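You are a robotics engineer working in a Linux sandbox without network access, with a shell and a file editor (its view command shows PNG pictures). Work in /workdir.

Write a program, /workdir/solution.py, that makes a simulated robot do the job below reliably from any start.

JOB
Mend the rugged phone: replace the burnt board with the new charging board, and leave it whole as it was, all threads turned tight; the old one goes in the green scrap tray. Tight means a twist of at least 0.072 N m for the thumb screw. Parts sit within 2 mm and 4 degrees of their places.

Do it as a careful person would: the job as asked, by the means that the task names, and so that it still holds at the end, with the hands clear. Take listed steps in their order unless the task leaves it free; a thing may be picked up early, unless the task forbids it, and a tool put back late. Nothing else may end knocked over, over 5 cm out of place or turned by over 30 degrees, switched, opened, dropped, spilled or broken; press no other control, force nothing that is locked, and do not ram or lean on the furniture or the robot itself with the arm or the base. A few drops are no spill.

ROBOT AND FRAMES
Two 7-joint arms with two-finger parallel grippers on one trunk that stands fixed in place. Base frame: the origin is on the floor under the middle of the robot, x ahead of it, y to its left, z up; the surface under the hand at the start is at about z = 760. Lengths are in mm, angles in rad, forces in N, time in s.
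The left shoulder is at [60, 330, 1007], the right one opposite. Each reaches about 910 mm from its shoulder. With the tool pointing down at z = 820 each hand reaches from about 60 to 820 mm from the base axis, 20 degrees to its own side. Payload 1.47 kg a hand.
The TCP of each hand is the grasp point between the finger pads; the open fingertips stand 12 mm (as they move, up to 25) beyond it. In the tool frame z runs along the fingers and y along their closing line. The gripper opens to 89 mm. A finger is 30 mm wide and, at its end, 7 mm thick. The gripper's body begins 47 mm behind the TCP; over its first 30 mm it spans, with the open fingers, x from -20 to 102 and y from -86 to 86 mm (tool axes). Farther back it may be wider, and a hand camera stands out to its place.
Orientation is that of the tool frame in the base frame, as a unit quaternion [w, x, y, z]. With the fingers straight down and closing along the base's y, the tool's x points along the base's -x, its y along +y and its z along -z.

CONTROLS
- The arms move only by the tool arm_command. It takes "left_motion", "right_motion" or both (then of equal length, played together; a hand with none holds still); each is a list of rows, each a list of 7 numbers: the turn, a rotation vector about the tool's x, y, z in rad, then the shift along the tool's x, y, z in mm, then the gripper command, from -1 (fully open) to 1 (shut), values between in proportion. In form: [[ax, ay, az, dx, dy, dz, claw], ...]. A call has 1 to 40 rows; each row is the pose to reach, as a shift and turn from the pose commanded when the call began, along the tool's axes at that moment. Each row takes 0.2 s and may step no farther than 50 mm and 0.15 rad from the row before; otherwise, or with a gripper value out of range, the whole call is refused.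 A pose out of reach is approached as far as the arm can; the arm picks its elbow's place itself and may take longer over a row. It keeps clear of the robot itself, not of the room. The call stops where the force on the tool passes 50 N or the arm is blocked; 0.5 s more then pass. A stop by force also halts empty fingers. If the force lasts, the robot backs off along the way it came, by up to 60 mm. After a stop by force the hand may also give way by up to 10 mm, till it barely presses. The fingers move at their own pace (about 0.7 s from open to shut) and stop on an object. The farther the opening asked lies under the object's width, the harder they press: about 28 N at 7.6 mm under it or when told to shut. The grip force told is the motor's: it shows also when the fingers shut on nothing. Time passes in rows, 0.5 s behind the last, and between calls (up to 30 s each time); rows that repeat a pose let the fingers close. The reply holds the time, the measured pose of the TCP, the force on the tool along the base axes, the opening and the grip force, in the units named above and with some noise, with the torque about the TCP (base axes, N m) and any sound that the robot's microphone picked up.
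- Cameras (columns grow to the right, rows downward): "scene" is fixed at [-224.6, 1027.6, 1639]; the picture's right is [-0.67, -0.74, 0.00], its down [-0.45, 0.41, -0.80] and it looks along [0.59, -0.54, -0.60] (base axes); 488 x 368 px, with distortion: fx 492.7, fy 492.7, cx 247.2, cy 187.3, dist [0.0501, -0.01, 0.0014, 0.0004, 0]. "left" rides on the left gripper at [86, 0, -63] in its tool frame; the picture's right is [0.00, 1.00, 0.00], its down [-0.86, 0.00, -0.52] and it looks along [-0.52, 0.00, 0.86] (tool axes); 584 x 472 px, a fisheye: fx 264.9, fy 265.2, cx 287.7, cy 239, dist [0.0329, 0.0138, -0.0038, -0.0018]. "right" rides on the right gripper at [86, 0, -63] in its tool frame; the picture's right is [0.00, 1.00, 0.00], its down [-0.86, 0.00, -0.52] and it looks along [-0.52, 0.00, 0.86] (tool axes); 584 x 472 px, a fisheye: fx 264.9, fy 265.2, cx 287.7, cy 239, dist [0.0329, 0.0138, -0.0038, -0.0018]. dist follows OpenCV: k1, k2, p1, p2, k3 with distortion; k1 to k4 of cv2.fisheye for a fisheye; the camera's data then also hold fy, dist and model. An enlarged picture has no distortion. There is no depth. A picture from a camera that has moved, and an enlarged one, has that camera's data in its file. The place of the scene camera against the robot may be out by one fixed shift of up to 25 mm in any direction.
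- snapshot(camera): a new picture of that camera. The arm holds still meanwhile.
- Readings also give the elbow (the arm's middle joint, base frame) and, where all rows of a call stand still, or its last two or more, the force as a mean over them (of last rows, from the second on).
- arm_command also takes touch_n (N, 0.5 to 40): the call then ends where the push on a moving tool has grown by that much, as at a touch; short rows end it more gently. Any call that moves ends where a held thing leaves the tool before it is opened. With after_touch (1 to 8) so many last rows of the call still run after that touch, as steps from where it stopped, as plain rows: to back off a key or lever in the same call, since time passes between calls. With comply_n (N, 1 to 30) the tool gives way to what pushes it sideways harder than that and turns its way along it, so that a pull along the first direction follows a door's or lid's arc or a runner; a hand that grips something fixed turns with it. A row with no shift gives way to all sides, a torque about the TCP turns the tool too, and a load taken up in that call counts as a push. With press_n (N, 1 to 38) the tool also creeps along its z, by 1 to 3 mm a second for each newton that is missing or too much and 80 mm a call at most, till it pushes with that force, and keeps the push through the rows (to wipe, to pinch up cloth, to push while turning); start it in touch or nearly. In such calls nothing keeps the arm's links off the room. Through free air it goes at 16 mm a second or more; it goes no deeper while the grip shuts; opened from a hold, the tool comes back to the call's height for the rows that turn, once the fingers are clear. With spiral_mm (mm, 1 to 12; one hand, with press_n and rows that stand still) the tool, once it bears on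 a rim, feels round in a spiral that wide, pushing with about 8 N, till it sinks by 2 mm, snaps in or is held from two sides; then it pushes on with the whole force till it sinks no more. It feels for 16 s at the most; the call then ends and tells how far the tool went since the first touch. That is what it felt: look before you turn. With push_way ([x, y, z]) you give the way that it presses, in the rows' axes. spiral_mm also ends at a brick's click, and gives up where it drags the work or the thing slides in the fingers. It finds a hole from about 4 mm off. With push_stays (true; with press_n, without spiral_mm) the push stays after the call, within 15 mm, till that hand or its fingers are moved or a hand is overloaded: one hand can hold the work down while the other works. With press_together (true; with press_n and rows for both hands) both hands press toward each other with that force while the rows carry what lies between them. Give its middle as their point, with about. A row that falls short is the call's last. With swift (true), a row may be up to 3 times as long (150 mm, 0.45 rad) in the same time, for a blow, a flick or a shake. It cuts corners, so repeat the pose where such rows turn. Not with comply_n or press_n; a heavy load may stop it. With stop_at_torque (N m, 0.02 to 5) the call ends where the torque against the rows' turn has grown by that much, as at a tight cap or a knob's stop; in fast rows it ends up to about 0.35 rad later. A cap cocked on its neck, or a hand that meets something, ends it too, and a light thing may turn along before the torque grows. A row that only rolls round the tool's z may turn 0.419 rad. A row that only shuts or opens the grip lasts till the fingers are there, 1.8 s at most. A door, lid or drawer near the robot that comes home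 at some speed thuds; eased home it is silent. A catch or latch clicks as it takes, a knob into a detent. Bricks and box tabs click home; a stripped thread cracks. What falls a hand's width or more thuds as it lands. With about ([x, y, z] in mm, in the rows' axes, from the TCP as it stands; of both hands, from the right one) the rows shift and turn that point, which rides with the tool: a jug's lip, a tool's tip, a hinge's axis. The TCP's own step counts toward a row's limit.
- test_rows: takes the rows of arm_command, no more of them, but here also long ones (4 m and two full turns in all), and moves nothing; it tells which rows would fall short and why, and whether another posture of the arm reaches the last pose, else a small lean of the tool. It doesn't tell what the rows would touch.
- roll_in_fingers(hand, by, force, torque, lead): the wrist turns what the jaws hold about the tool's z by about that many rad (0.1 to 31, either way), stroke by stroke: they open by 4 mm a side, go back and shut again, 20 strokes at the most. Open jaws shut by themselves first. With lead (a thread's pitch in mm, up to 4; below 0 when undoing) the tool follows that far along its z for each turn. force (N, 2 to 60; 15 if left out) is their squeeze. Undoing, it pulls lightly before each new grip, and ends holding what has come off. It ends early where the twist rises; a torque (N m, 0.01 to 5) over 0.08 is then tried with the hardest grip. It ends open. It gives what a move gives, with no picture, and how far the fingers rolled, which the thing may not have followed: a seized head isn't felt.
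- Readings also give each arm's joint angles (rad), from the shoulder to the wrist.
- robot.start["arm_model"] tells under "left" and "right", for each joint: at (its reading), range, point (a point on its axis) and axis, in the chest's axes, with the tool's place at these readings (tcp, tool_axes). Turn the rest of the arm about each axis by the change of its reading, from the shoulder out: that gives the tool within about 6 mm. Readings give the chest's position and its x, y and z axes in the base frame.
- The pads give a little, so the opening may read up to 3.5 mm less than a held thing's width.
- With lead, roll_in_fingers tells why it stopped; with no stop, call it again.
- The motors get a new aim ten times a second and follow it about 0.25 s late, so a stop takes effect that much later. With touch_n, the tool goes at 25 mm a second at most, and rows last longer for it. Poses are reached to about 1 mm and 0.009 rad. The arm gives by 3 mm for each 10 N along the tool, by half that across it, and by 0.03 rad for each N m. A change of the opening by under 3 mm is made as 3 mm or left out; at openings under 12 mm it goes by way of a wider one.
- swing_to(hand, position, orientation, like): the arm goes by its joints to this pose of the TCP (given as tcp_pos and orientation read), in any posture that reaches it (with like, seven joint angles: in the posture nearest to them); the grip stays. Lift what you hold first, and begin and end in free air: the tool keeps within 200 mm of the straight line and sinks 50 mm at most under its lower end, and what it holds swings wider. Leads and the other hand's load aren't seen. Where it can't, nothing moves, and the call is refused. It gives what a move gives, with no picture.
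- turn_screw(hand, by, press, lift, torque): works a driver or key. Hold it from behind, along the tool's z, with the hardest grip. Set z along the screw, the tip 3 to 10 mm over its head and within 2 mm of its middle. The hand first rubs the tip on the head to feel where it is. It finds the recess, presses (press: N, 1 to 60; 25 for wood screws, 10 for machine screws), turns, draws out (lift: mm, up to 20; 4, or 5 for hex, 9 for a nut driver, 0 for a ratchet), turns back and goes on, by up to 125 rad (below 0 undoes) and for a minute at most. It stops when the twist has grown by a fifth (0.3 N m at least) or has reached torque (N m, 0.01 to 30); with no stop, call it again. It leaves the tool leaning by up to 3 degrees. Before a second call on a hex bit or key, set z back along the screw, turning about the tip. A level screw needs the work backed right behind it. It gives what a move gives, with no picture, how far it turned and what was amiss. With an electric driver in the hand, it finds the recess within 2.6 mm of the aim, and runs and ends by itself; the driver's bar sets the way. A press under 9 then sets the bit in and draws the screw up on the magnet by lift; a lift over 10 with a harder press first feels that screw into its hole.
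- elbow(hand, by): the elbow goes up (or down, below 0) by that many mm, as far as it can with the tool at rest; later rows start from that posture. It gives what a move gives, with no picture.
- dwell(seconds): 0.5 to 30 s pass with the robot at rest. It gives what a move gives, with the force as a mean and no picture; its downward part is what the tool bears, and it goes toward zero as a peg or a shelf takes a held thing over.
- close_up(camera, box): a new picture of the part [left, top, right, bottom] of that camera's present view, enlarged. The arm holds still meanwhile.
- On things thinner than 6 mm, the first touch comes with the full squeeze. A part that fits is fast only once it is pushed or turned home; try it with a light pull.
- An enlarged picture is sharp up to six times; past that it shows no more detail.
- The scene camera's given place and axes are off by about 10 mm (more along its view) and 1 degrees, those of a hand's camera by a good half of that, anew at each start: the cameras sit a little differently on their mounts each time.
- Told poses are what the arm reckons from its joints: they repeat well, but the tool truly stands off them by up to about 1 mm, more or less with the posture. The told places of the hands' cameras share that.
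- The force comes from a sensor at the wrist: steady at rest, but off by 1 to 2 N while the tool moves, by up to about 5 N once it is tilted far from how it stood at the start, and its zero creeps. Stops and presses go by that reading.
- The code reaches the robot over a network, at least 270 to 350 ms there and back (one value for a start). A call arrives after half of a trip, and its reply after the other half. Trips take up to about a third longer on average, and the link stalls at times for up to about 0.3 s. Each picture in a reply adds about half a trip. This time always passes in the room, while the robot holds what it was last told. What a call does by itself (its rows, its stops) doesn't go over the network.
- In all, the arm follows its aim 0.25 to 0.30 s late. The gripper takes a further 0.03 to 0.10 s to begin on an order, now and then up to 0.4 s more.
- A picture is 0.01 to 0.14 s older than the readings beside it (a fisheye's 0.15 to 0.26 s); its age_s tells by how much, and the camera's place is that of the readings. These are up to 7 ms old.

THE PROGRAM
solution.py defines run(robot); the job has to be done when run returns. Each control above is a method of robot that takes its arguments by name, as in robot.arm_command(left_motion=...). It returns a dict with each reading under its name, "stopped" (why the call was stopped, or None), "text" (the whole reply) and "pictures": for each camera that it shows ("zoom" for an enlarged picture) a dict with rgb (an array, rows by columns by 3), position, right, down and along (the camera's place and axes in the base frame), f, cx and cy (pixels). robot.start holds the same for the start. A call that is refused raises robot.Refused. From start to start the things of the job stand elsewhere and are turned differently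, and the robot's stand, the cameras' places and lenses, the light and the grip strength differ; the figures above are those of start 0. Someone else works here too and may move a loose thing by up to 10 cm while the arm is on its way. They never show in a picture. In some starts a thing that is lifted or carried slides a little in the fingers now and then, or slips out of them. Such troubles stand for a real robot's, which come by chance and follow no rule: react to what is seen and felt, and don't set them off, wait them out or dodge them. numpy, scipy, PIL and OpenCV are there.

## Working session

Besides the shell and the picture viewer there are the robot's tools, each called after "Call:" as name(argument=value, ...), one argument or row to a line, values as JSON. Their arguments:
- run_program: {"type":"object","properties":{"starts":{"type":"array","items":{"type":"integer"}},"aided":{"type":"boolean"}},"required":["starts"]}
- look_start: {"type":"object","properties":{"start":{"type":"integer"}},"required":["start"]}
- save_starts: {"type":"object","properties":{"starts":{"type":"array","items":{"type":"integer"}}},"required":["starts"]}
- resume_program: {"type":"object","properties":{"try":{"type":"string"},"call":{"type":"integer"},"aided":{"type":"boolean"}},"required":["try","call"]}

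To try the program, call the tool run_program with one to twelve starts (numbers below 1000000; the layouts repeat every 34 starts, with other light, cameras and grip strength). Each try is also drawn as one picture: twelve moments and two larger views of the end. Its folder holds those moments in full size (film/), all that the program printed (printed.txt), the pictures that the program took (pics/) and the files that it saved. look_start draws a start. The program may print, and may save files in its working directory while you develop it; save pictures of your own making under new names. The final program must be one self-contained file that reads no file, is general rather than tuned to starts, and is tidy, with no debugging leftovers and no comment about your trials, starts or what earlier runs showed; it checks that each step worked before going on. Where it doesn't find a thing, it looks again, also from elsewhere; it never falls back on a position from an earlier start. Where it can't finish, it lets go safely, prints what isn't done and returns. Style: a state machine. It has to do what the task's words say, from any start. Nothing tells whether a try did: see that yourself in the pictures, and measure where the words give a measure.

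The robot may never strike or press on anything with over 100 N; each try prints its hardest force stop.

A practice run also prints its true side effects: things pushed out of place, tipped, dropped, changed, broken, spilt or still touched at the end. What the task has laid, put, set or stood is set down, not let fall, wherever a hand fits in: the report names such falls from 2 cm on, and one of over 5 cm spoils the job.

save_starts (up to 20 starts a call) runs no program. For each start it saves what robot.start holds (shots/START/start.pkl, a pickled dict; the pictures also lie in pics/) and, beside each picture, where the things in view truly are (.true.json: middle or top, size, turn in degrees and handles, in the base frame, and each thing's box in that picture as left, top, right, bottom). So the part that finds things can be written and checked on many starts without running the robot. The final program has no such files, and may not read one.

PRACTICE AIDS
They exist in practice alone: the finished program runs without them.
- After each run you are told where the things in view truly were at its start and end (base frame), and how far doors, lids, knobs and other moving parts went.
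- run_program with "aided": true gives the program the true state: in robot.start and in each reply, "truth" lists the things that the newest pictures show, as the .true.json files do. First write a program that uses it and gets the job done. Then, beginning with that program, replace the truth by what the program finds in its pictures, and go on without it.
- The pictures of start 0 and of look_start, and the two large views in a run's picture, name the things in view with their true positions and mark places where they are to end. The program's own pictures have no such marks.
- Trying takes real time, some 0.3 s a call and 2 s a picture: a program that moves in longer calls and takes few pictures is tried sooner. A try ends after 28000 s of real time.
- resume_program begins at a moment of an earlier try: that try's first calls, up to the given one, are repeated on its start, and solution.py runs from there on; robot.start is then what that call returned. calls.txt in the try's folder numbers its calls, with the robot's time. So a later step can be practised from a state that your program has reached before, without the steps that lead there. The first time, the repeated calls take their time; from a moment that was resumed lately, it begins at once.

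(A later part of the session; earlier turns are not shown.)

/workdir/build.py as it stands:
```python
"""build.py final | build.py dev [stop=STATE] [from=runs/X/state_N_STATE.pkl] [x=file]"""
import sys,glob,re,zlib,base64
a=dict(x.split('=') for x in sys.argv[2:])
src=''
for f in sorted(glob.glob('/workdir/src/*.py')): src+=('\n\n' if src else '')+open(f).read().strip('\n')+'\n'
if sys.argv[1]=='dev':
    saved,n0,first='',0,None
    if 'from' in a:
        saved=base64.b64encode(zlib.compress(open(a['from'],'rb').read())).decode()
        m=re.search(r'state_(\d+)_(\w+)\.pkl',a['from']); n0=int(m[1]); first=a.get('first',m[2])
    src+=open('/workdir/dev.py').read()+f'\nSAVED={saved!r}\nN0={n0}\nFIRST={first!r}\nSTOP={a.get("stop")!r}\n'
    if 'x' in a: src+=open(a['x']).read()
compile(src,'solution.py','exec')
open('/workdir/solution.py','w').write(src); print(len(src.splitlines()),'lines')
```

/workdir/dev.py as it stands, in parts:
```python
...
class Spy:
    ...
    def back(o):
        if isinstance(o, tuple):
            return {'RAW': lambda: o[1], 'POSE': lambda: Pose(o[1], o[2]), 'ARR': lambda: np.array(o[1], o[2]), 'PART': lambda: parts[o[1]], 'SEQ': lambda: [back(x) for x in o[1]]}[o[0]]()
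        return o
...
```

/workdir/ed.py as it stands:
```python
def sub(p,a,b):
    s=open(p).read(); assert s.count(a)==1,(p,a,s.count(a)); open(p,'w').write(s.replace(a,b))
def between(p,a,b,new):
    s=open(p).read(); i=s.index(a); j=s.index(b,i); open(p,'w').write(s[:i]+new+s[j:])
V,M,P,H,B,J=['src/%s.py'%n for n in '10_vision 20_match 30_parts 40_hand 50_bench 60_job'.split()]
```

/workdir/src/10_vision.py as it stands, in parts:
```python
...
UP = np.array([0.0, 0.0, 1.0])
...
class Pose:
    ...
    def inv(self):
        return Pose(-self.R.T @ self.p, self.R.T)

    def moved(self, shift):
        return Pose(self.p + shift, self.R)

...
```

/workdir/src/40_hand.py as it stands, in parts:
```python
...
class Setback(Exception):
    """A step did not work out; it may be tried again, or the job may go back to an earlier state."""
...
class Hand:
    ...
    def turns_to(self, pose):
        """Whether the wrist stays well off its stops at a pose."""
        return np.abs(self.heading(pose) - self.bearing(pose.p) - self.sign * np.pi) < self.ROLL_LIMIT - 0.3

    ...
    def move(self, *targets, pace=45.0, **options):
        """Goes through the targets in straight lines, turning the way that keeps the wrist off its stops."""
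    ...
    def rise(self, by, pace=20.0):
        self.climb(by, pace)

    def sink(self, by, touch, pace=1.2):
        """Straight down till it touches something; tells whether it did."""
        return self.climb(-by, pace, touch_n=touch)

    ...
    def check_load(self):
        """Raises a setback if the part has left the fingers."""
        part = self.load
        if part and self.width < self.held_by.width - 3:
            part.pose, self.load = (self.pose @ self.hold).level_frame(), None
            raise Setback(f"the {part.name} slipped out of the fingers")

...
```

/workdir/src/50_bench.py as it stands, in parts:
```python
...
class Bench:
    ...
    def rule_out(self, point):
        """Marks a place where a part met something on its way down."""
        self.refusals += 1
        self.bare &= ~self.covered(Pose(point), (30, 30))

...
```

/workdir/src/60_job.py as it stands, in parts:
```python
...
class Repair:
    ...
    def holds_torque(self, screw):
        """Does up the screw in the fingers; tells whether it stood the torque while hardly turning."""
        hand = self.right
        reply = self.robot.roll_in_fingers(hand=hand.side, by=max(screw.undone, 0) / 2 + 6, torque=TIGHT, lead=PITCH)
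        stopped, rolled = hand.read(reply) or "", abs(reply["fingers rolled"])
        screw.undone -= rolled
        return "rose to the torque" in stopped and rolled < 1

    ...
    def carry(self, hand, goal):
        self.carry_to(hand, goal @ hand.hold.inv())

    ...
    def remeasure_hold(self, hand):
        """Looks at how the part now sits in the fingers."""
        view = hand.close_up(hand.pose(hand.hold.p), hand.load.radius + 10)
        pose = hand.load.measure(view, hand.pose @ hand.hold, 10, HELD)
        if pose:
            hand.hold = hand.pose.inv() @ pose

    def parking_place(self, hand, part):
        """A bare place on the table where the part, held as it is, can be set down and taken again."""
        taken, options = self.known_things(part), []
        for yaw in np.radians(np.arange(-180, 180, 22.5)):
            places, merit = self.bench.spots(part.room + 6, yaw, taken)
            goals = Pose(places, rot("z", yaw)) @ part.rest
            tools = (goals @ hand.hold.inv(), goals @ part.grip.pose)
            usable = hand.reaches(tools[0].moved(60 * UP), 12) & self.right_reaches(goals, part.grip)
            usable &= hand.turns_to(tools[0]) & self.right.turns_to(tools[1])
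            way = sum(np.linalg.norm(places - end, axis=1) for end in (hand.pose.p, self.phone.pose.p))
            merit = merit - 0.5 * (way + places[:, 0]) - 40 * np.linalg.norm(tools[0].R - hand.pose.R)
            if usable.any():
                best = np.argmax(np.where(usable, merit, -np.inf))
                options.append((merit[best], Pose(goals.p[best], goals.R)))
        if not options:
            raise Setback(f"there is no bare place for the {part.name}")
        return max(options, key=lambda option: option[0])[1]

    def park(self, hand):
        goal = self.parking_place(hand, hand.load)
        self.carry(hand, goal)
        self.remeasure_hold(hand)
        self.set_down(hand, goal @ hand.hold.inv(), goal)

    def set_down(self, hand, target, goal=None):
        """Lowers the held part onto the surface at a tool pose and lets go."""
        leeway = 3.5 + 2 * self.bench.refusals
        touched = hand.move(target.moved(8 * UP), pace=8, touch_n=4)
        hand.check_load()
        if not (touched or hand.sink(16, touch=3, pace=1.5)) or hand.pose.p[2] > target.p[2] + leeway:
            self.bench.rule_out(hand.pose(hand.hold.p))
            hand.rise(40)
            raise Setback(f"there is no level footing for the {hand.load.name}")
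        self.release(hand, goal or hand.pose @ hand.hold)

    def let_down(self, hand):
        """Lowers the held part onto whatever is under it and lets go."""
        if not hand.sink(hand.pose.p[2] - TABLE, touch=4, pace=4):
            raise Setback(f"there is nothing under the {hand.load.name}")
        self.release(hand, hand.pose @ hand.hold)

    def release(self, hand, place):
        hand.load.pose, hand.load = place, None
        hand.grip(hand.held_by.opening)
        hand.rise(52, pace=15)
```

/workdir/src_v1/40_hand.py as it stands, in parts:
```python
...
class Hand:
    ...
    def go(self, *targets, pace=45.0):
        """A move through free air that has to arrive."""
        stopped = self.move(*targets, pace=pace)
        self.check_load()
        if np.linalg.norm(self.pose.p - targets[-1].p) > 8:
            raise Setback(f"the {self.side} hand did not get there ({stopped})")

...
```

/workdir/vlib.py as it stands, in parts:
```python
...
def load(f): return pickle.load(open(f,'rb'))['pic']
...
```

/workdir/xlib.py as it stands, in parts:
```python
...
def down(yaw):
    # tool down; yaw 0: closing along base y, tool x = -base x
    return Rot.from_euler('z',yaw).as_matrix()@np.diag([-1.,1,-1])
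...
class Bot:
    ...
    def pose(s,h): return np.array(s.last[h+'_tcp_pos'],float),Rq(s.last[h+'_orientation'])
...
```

View /workdir/v/a.png

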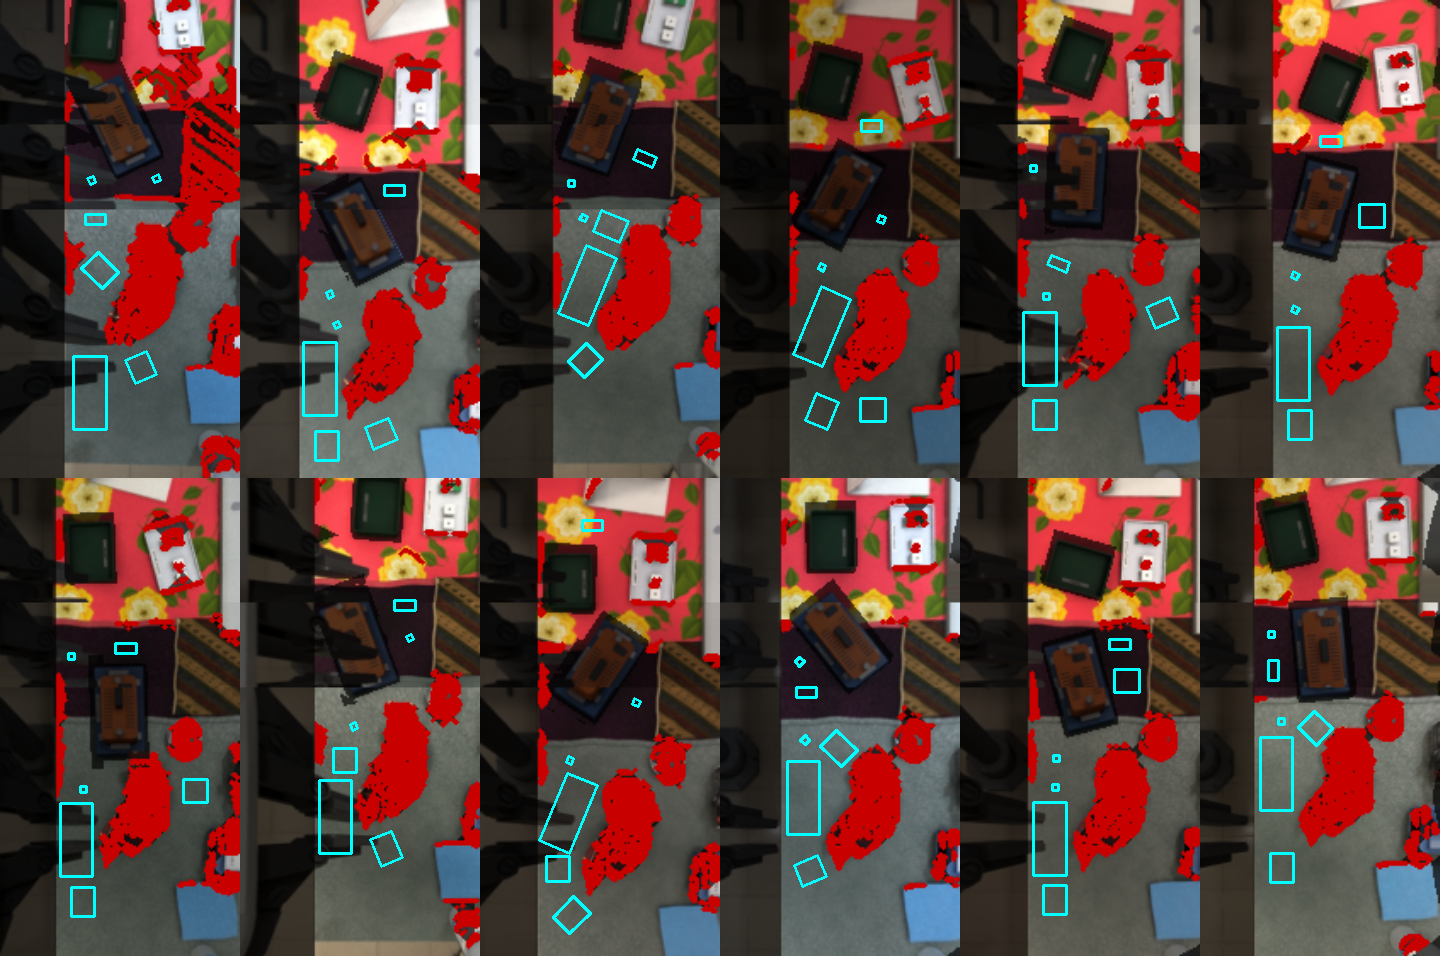

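```bash
cd /workdir && python3 - <<'E'
from ed import *
sub(J,'''            usable &= hand.turns_to(tools[0]) & self.right.turns_to(tools[1])
''','''            usable &= hand.turns_to(tools[0]) & self.right.turns_to(tools[1]) & (places[:, 1] < self.tray.p[1])
''')
sub(J,'''merit = merit - 0.5 * (way + places[:, 0]) - 40''','''merit = merit - 0.5 * way - 1.2 * places[:, 0] - 40''')
sub(J,'''        """A bare place on the table where the part, held as it is, can be set down and taken again."""
''','''        """A bare place where the part, held as it is, can be set down and taken again.

        The best ones lie close by, at the front of the table, away from the equipment along its back.
        """
''')
between(J,'    def park(self','    def let_down(self','''    def park(self, hand):
        goal = self.parking_place(hand, hand.load)
        try:
            self.carry(hand, goal)
            self.remeasure_hold(hand)
            self.set_down(hand, goal @ hand.hold.inv(), goal)
        except Setback:
            if hand.load:
                self.bench.rule_out(goal.p)
            raise

    def set_down(self, hand, target, goal=None):
        """Lowers the held part onto the surface at a tool pose and lets go."""
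        leeway = 3 + self.bench.refusals
        touched = hand.move(target.moved(8 * UP), pace=8, touch_n=4)
        hand.check_load()
        if not (touched or hand.sink(16, touch=3, pace=1.5)) or hand.pose.p[2] > target.p[2] + leeway:
            hand.rise(40)
            raise Setback(f"there is no level footing for the {hand.load.name}")
        self.release(hand, goal or hand.pose @ hand.hold)

''')
sub(B,'"""Marks a place where a part met something on its way down."""','"""Marks a place where a part could not be set down."""')
E
python3 t33.py $(cd runs; ls -d 025_*); python3 build.py dev
```

```text
t68 [685. 272.] 490,-222/-89 482,-130/-67 514,-290/-89 478,-630/-89 490,-378/157 458,-482/-180 3.6s 
t69 [743.  85.] 689,-154/-89 537,-398/-67 517,-482/-67 513,-610/-89 529,-754/-89 657,-726/-157 3.4s 
t70 [792. 279.] 599,-210/-89 559,-138/-89 583,-290/-112 567,-534/-89 715,-102/-22 595,-366/-89 4.0s 
t71 [807. 105.] 559,-14/-89 591,-334/-112 583,-410/-112 563,-538/-89 579,-682/-89 731,-202/157 4.1s 
t74 [726. 106.] 512,-326/-112 452,-102/-89 484,-402/-89 468,-526/-89 480,-682/-89 480,-770/-89 3.7s 
t75 [851. 134.] 702,-38/-89 610,-354/-89 610,-422/-89 614,-542/-89 678,-374/-180 798,-214/-180 3.7s 
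t76 [737. 133.] 506,-114/-180 530,-438/-89 514,-506/-89 518,-626/-89 534,-770/-89 630,-106/-89 3.7s 
t77 [728. 259.] 629,-6/-89 497,-294/-67 445,-210/-89 465,-502/-89 641,-86/-180 489,-370/-89 3.8s 
t78 [738.  99.] 532,-306/-135 540,-402/-112 516,-470/-112 512,-598/-89 680,-274/-89 528,-746/-89 4.0s 
t79 [858. 180.] 626,-210/89 610,-138/-45 622,-322/-45 618,-458/-89 702,-342/-45 618,-610/-180 3.6s 
t80 [786. 138.] 730,-98/-89 582,-366/-89 578,-434/-89 566,-554/-89 578,-698/-89 746,-182/-180 4.4s 
t83 [877. 199.] 609,-158/-180 605,-74/-89 613,-278/-89 617,-402/-89 629,-622/-89 689,-278/-89 4.0s 
1634 lines
```

Call:
run_program(
  starts=[68,76,80,50,55,40,78,37],
  aided=true,
)

```text
start 68: the program ran to its end; ended at 827 s after 365 calls; force stops 0; side effects: none; picture: runs/026_start68/film.png
truly, at the start (base frame, mm): phone holder middle [541.0, -2.0, 769.0], turned -64.0 degrees; rugged phone middle [541.0, -2.0, 783.0], turned -64.0 degrees; charging board middle [676.0, 279.0, 774.0], turned -82.0 degrees; back shell middle [541.0, -2.0, 794.0], turned -64.0 degrees; thumb screw middle [507.0, 67.0, 797.0], turned -64.0 degrees; thumb screw middle [575.0, -71.0, 797.0], turned -64.0 degrees; green scrap tray top [490.0, 213.0, 764.0], turned -95.0 degrees; scrap tray middle [490.0, 213.0, 772.0], turned -95.0 degrees; screw dish middle [715.0, -225.0, 767.0], turned -90.0 degrees; red cloth middle [609.0, -368.0, 786.0], its own corners [[618.0, -289.0, 762.0], [630.0, -373.0, 775.0], [559.0, -437.0, 760.0], [539.0, -471.0, 812.0]], 22% lying open; spare part tray middle [675.0, 243.0, 767.0], turned -82.0 degrees
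truly, at the end (base frame, mm): phone holder middle [541.0, -2.0, 769.0], turned -64.0 degrees; rugged phone middle [541.0, -2.0, 783.0], turned -64.0 degrees; charging board middle [566.0, -53.0, 784.0], turned -64.0 degrees; back shell middle [542.0, -3.0, 794.0], turned -64.0 degrees; thumb screw middle [507.0, 67.0, 797.0], turned 169.0 degrees; thumb screw middle [575.0, -71.0, 797.0], turned 126.0 degrees; burnt board middle [482.0, 214.0, 767.0], turned -170.0 degrees; green scrap tray top [490.0, 213.0, 764.0], turned -95.0 degrees; scrap tray middle [490.0, 213.0, 772.0], turned -95.0 degrees; red cloth middle [609.0, -368.0, 786.0], its own corners [[618.0, -289.0, 762.0], [630.0, -373.0, 775.0], [559.0, -437.0, 760.0], [539.0, -471.0, 812.0]], 22% lying open; rugged phone leaflet middle [631.0, 590.0, 893.0], turned -85.0 degrees
truly, parts that move: charger switch turns from -12 (shut) to 12 (open) degrees: -12 at the start, -12 to -12 on the way, -12 at the end; battery clip turns from 0 (shut) to 100 (open) degrees: -0 at the start, -0 to -0 on the way, -0 at the end; warming plate switch turns from -12 (shut) to 12 (open) degrees: -12 at the start, -12 to -12 on the way, -12 at the end; temperature dial turns from 0 (shut) to 120 (open) degrees: 0 at the start, 0 to 0 on the way, 0 at the end; wallet flap turns from 178 (shut) to 0 (open) degrees: 0 at the start, 0 to 0 on the way, 0 at the end; tweezer leg turns from 0 (shut) to 3 (open) degrees: -0 at the start, -0 to -0 on the way, -0 at the end
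The phone is mended.

start 76: the program ran to its end; ended at 845 s after 386 calls; force stops 0; side effects: none; picture: runs/026_start76/film.png
truly, at the start (base frame, mm): phone holder middle [616.0, -263.0, 769.0], turned -89.0 degrees; rugged phone middle [616.0, -263.0, 783.0], turned -89.0 degrees; charging board middle [735.0, 133.0, 774.0], turned -75.0 degrees; back shell middle [616.0, -263.0, 794.0], turned -89.0 degrees; thumb screw middle [614.0, -186.0, 797.0], turned -89.0 degrees; thumb screw middle [618.0, -340.0, 797.0], turned -89.0 degrees; green scrap tray top [551.0, 108.0, 764.0], turned -88.0 degrees; scrap tray middle [551.0, 108.0, 772.0], turned -88.0 degrees
truly, at the end (base frame, mm): phone holder middle [616.0, -263.0, 769.0], turned -89.0 degrees; rugged phone middle [616.0, -263.0, 783.0], turned -89.0 degrees; charging board middle [617.0, -319.0, 784.0], turned -89.0 degrees; back shell middle [615.0, -263.0, 794.0], turned -89.0 degrees; thumb screw middle [614.0, -186.0, 797.0], turned 154.0 degrees; thumb screw middle [617.0, -340.0, 797.0], turned 177.0 degrees; burnt board middle [545.0, 107.0, 767.0], turned -160.0 degrees; green scrap tray top [551.0, 108.0, 764.0], turned -88.0 degrees; rugged phone leaflet middle [683.0, 457.0, 893.0], turned -105.0 degrees; red cloth middle [659.0, -468.0, 786.0], its own corners [[667.0, -391.0, 762.0], [680.0, -473.0, 775.0], [609.0, -537.0, 760.0], [588.0, -571.0, 813.0]], 22% lying open
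truly, parts that move: charger switch turns from -12 (shut) to 12 (open) degrees: -12 at the start, -12 to -12 on the way, -12 at the end; warming plate switch turns from -12 (shut) to 12 (open) degrees: -12 at the start, -12 to -12 on the way, -12 at the end; temperature dial turns from 0 (shut) to 120 (open) degrees: 0 at the start, 0 to 0 on the way, 0 at the end; battery clip turns from 0 (shut) to 100 (open) degrees: -0 at the start, -0 to -0 on the way, -0 at the end; wallet flap turns from 178 (shut) to 0 (open) degrees: 0 at the start, 0 to 0 on the way, 0 at the end; tweezer leg turns from 0 (shut) to 3 (open) degrees: -0 at the start, -0 to -0 on the way, -0 at the end
While fitting the new board: the fingers missed the new board
The phone is mended.

start 80: the program ran to its end; ended at 131 s after 75 calls; force stops 0; side effects: none; picture: runs/026_start80/film.png
truly, at the start (base frame, mm): phone holder middle [633.0, -202.0, 769.0], turned -75.0 degrees; rugged phone middle [633.0, -202.0, 783.0], turned -75.0 degrees; charging board middle [789.0, 140.0, 774.0], turned -93.0 degrees; back shell middle [633.0, -202.0, 794.0], turned -75.0 degrees; thumb screw middle [613.0, -127.0, 797.0], turned -75.0 degrees; thumb screw middle [654.0, -276.0, 797.0], turned -75.0 degrees; green scrap tray top [631.0, 68.0, 764.0], turned 164.0 degrees; scrap tray middle [631.0, 68.0, 772.0], turned 164.0 degrees
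truly, at the end (base frame, mm): phone holder middle [633.0, -202.0, 769.0], turned -75.0 degrees; rugged phone middle [633.0, -202.0, 783.0], turned -75.0 degrees; charging board middle [790.0, 113.0, 767.0], turned -101.0 degrees; back shell middle [633.0, -202.0, 794.0], turned -75.0 degrees; thumb screw middle [613.0, -127.0, 797.0], turned -75.0 degrees; thumb screw middle [654.0, -276.0, 797.0], turned -75.0 degrees; green scrap tray top [631.0, 68.0, 764.0], turned 164.0 degrees
truly, parts that move: charger switch turns from -12 (shut) to 12 (open) degrees: -12 at the start, -12 to -12 on the way, -12 at the end; warming plate switch turns from -12 (shut) to 12 (open) degrees: -12 at the start, -12 to -12 on the way, -12 at the end; temperature dial turns from 0 (shut) to 120 (open) degrees: 0 at the start, 0 to 0 on the way, 0 at the end; battery clip turns from 0 (shut) to 100 (open) degrees: -0 at the start, -0 to -0 on the way, -0 at the end; tweezer leg turns from 0 (shut) to 3 (open) degrees: -0 at the start, -0 to -0 on the way, -0 at the end
While fetching the new board: the new board slipped out of the fingers
While fetching the new board: the fingers met something over the new board
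While fetching the new board: the fingers met something over the new board
While fetching the new board: the fingers met something over the new board
While fetching the new board: the fingers met something over the new board
While fetching the new board: the fingers met something over the new board
Not done: fetching the new board; taking out the thumb screws; taking off the back shell; taking out the battery; taking out the speaker; putting the burnt board in the scrap tray; fitting the new board; fitting the speaker; fitting the battery; fitting the back shell; starting the thumb screws; tightening the thumb screws

start 50: the program ran to its end; ended at 821 s after 368 calls; force stops 0; side effects: none; picture: runs/026_start50/film.png
truly, at the start (base frame, mm): phone holder middle [659.0, -143.0, 769.0], turned -47.0 degrees; rugged phone middle [659.0, -143.0, 783.0], turned -47.0 degrees; charging board middle [803.0, 119.0, 774.0], turned -71.0 degrees; back shell middle [659.0, -143.0, 794.0], turned -47.0 degrees; thumb screw middle [606.0, -87.0, 797.0], turned -47.0 degrees; thumb screw middle [711.0, -199.0, 797.0], turned -47.0 degrees; green scrap tray top [618.0, 60.0, 764.0], turned 21.0 degrees; scrap tray middle [618.0, 60.0, 772.0], turned 21.0 degrees; red cloth middle [709.0, -468.0, 786.0], its own corners [[718.0, -389.0, 762.0], [730.0, -473.0, 775.0], [659.0, -537.0, 760.0], [639.0, -571.0, 812.0]], 22% lying open; screw dish middle [815.0, -325.0, 767.0], turned -90.0 degrees; spare part tray middle [809.0, 84.0, 767.0], turned -71.0 degrees
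truly, at the end (base frame, mm): phone holder middle [658.0, -144.0, 769.0], turned -47.0 degrees; rugged phone middle [658.0, -144.0, 783.0], turned -47.0 degrees; charging board middle [697.0, -185.0, 784.0], turned -47.0 degrees; back shell middle [658.0, -144.0, 794.0], turned -47.0 degrees; thumb screw middle [605.0, -88.0, 797.0], turned -136.0 degrees; thumb screw middle [711.0, -200.0, 797.0], turned -118.0 degrees; burnt board middle [612.0, 52.0, 767.0], turned 90.0 degrees; green scrap tray top [618.0, 60.0, 764.0], turned 21.0 degrees; rugged phone leaflet middle [695.0, 449.0, 893.0], turned -101.0 degrees
truly, parts that move: charger switch turns from -12 (shut) to 12 (open) degrees: -12 at the start, -12 to -12 on the way, -12 at the end; warming plate switch turns from -12 (shut) to 12 (open) degrees: -12 at the start, -12 to -12 on the way, -12 at the end; temperature dial turns from 0 (shut) to 120 (open) degrees: 0 at the start, 0 to 0 on the way, 0 at the end; battery clip turns from 0 (shut) to 100 (open) degrees: -0 at the start, -0 to -0 on the way, -0 at the end; wallet flap turns from 178 (shut) to 0 (open) degrees: 0 at the start, 0 to 0 on the way, 0 at the end; tweezer leg turns from 0 (shut) to 3 (open) degrees: -0 at the start, -0 to -0 on the way, -0 at the end
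The phone is mended.

start 55: the program ran to its end; ended at 798 s after 373 calls; force stops 0; side effects: none; picture: runs/026_start55/film.png
truly, at the start (base frame, mm): phone holder middle [718.0, -281.0, 769.0], turned -99.0 degrees; rugged phone middle [718.0, -281.0, 783.0], turned -99.0 degrees; charging board middle [867.0, 127.0, 774.0], turned -99.0 degrees; back shell middle [718.0, -281.0, 794.0], turned -99.0 degrees; thumb screw middle [730.0, -205.0, 797.0], turned -99.0 degrees; thumb screw middle [705.0, -358.0, 797.0], turned -99.0 degrees; green scrap tray top [652.0, 74.0, 764.0], turned -109.0 degrees; scrap tray middle [652.0, 74.0, 772.0], turned -109.0 degrees
truly, at the end (base frame, mm): phone holder middle [717.0, -282.0, 769.0], turned -99.0 degrees; rugged phone middle [717.0, -282.0, 783.0], turned -99.0 degrees; charging board middle [708.0, -337.0, 784.0], turned -99.0 degrees; back shell middle [717.0, -281.0, 794.0], turned -99.0 degrees; thumb screw middle [729.0, -206.0, 797.0], turned 150.0 degrees; thumb screw middle [705.0, -358.0, 797.0], turned 149.0 degrees; burnt board middle [644.0, 75.0, 767.0], turned -180.0 degrees; green scrap tray top [652.0, 74.0, 764.0], turned -109.0 degrees
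truly, parts that move: charger switch turns from -12 (shut) to 12 (open) degrees: -12 at the start, -12 to -12 on the way, -12 at the end; temperature dial turns from 0 (shut) to 120 (open) degrees: 0 at the start, 0 to 0 on the way, 0 at the end; warming plate switch turns from -12 (shut) to 12 (open) degrees: -12 at the start, -12 to -12 on the way, -12 at the end; wallet flap turns from 178 (shut) to 0 (open) degrees: 0 at the start, 0 to 0 on the way, 0 at the end; tweezer leg turns from 0 (shut) to 3 (open) degrees: -0 at the start, -0 to -0 on the way, -0 at the end; battery clip turns from 0 (shut) to 100 (open) degrees: -0 at the start, -0 to -0 on the way, -0 at the end
The phone is mended.

start 40: the program ran to its end; ended at 132 s after 74 calls; force stops 0; side effects: none; picture: runs/026_start40/film.png
truly, at the start (base frame, mm): phone holder middle [560.0, -133.0, 769.0], turned -94.0 degrees; rugged phone middle [560.0, -133.0, 783.0], turned -94.0 degrees; charging board middle [727.0, 110.0, 774.0], turned -87.0 degrees; back shell middle [560.0, -133.0, 794.0], turned -94.0 degrees; thumb screw middle [565.0, -56.0, 797.0], turned -94.0 degrees; thumb screw middle [555.0, -210.0, 797.0], turned -94.0 degrees; green scrap tray top [557.0, 141.0, 764.0], turned -109.0 degrees; scrap tray middle [557.0, 141.0, 772.0], turned -109.0 degrees
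truly, at the end (base frame, mm): phone holder middle [560.0, -133.0, 769.0], turned -94.0 degrees; rugged phone middle [560.0, -133.0, 783.0], turned -94.0 degrees; charging board middle [511.0, -328.0, 763.0], turned -113.0 degrees; back shell middle [560.0, -133.0, 794.0], turned -94.0 degrees; thumb screw middle [565.0, -56.0, 797.0], turned -94.0 degrees; thumb screw middle [555.0, -210.0, 797.0], turned -94.0 degrees; green scrap tray top [557.0, 141.0, 764.0], turned -109.0 degrees; red cloth middle [609.0, -468.0, 786.0], its own corners [[618.0, -389.0, 762.0], [630.0, -473.0, 775.0], [559.0, -537.0, 760.0], [539.0, -571.0, 812.0]], 22% lying open; screw dish middle [715.0, -325.0, 767.0], turned -90.0 degrees; temperature dial middle [813.0, -428.0, 790.0], turned to 0.0 degrees (shut 0.0, open 120.0); warming plate switch middle [822.0, -465.0, 791.0], turned to -12.0 degrees (shut -12.0, open 12.0); charger switch middle [764.0, -616.0, 783.0], turned to -12.0 degrees (shut -12.0, open 12.0)
truly, parts that move: charger switch turns from -12 (shut) to 12 (open) degrees: -12 at the start, -12 to -12 on the way, -12 at the end; warming plate switch turns from -12 (shut) to 12 (open) degrees: -12 at the start, -12 to -12 on the way, -12 at the end; temperature dial turns from 0 (shut) to 120 (open) degrees: 0 at the start, 0 to 0 on the way, 0 at the end; battery clip turns from 0 (shut) to 100 (open) degrees: -0 at the start, -0 to -0 on the way, -0 at the end; wallet flap turns from 178 (shut) to 0 (open) degrees: 0 at the start, 0 to 0 on the way, 0 at the end
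While fetching the new board: the left hand did not get there (it fell short)
While fetching the new board: the left hand did not get there (it fell short)
While fetching the new board: the left hand did not get there (it fell short)
While fetching the new board: the left hand did not get there (it fell short)
While fetching the new board: the left hand did not get there (it fell short)
While fetching the new board: the left hand did not get there (it fell short)
While withdrawing: the left hand did not get there (it fell short)
Not done: fetching the new board; taking out the thumb screws; taking off the back shell; taking out the battery; taking out the speaker; putting the burnt board in the scrap tray; fitting the new board; fitting the speaker; fitting the battery; fitting the back shell; starting the thumb screws; tightening the thumb screws

start 78: the program ran to its end; ended at 821 s after 372 calls; force stops 0; side effects: none; picture: runs/026_start78/film.png
truly, at the start (base frame, mm): phone holder middle [609.0, -161.0, 769.0], turned -124.0 degrees; rugged phone middle [609.0, -161.0, 783.0], turned -124.0 degrees; charging board middle [739.0, 104.0, 774.0], turned -93.0 degrees; back shell middle [609.0, -161.0, 794.0], turned -124.0 degrees; thumb screw middle [652.0, -97.0, 797.0], turned -124.0 degrees; thumb screw middle [566.0, -225.0, 797.0], turned -124.0 degrees; green scrap tray top [543.0, 42.0, 764.0], turned -90.0 degrees; scrap tray middle [543.0, 42.0, 772.0], turned -90.0 degrees
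truly, at the end (base frame, mm): phone holder middle [609.0, -161.0, 769.0], turned -124.0 degrees; rugged phone middle [609.0, -161.0, 783.0], turned -124.0 degrees; charging board middle [578.0, -208.0, 784.0], turned -124.0 degrees; back shell middle [609.0, -161.0, 794.0], turned -124.0 degrees; thumb screw middle [652.0, -97.0, 797.0], turned 75.0 degrees; thumb screw middle [566.0, -225.0, 797.0], turned 97.0 degrees; burnt board middle [536.0, 40.0, 767.0], turned -160.0 degrees; green scrap tray top [543.0, 42.0, 764.0], turned -90.0 degrees; rugged phone leaflet middle [696.0, 422.0, 893.0], turned -98.0 degrees; red cloth middle [659.0, -518.0, 786.0], its own corners [[668.0, -439.0, 762.0], [680.0, -523.0, 775.0], [609.0, -587.0, 760.0], [589.0, -621.0, 812.0]], 22% lying open
truly, parts that move: charger switch turns from -12 (shut) to 12 (open) degrees: -12 at the start, -12 to -12 on the way, -12 at the end; temperature dial turns from 0 (shut) to 120 (open) degrees: 0 at the start, 0 to 0 on the way, 0 at the end; warming plate switch turns from -12 (shut) to 12 (open) degrees: -12 at the start, -12 to -12 on the way, -12 at the end; battery clip turns from 0 (shut) to 100 (open) degrees: -0 at the start, -0 to -0 on the way, -0 at the end; wallet flap turns from 178 (shut) to 0 (open) degrees: 0 at the start, 0 to 0 on the way, 0 at the end; tweezer leg turns from 0 (shut) to 3 (open) degrees: -0 at the start, -0 to -0 on the way, -0 at the end
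While fetching the new board: there is no level footing for the new board
The phone is mended.

start 37: the program ran to its end; ended at 806 s after 358 calls; force stops 0; side effects: none; picture: runs/026_start37/film.png
truly, at the start (base frame, mm): phone holder middle [631.0, -174.0, 769.0], turned -118.0 degrees; rugged phone middle [631.0, -174.0, 783.0], turned -118.0 degrees; charging board middle [809.0, 109.0, 774.0], turned -75.0 degrees; back shell middle [631.0, -174.0, 794.0], turned -118.0 degrees; thumb screw middle [667.0, -106.0, 797.0], turned -118.0 degrees; thumb screw middle [595.0, -242.0, 797.0], turned -118.0 degrees; green scrap tray top [614.0, 88.0, 764.0], turned -105.0 degrees; scrap tray middle [614.0, 88.0, 772.0], turned -105.0 degrees; red cloth middle [709.0, -468.0, 786.0], its own corners [[718.0, -389.0, 762.0], [730.0, -473.0, 775.0], [659.0, -537.0, 760.0], [639.0, -571.0, 812.0]], 22% lying open; spare part tray middle [812.0, 73.0, 767.0], turned -75.0 degrees
truly, at the end (base frame, mm): phone holder middle [631.0, -174.0, 769.0], turned -118.0 degrees; rugged phone middle [631.0, -174.0, 783.0], turned -118.0 degrees; charging board middle [605.0, -224.0, 784.0], turned -118.0 degrees; back shell middle [631.0, -174.0, 794.0], turned -118.0 degrees; thumb screw middle [667.0, -106.0, 797.0], turned 92.0 degrees; thumb screw middle [595.0, -242.0, 797.0], turned 103.0 degrees; burnt board middle [606.0, 87.0, 767.0], turned -180.0 degrees; green scrap tray top [614.0, 88.0, 764.0], turned -105.0 degrees
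truly, parts that move: charger switch turns from -12 (shut) to 12 (open) degrees: -12 at the start, -12 to -12 on the way, -12 at the end; warming plate switch turns from -12 (shut) to 12 (open) degrees: -12 at the start, -12 to -12 on the way, -12 at the end; temperature dial turns from 0 (shut) to 120 (open) degrees: 0 at the start, 0 to 0 on the way, 0 at the end; battery clip turns from 0 (shut) to 100 (open) degrees: -0 at the start, -0 to -0 on the way, -0 at the end; wallet flap turns from 178 (shut) to 0 (open) degrees: 0 at the start, 0 to 0 on the way, 0 at the end; tweezer leg turns from 0 (shut) to 3 (open) degrees: -0 at the start, -0 to -0 on the way, -0 at the end
The phone is mended.
```

```bash
cd /workdir; ls; wc -l src/*
```

```text
bench_view.py
build.py
dev.py
ed.py
lg.sh
mont.py
mounts.pkl
ortho_all.py
pics
pv.py
runs
shots
slides.py
solution.py
src
src_v1
start0
summ.py
t1.py
t10.py
t11.py
t12.py
t13.py
t2.py
t20.py
t21.py
t3.py
t30.py
t31.py
t32.py
t33.py
t33L.py
t4.py
t5.py
t6.py
t7.py
t8.py
t9.py
v
vlib.py
x1.py
x2.py
x3.py
x4.py
x5.py
x6.py
x7.py
xa.py
xb.py
xc.py
xd.py
xe.py
xf.py
xh.py
xlib.py
   16 src/00_head.py
  165 src/10_vision.py
  190 src/20_match.py
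  159 src/30_parts.py
  212 src/40_hand.py
   90 src/50_bench.py
  662 src/60_job.py
    2 src/90_run.py
 1496 total
```

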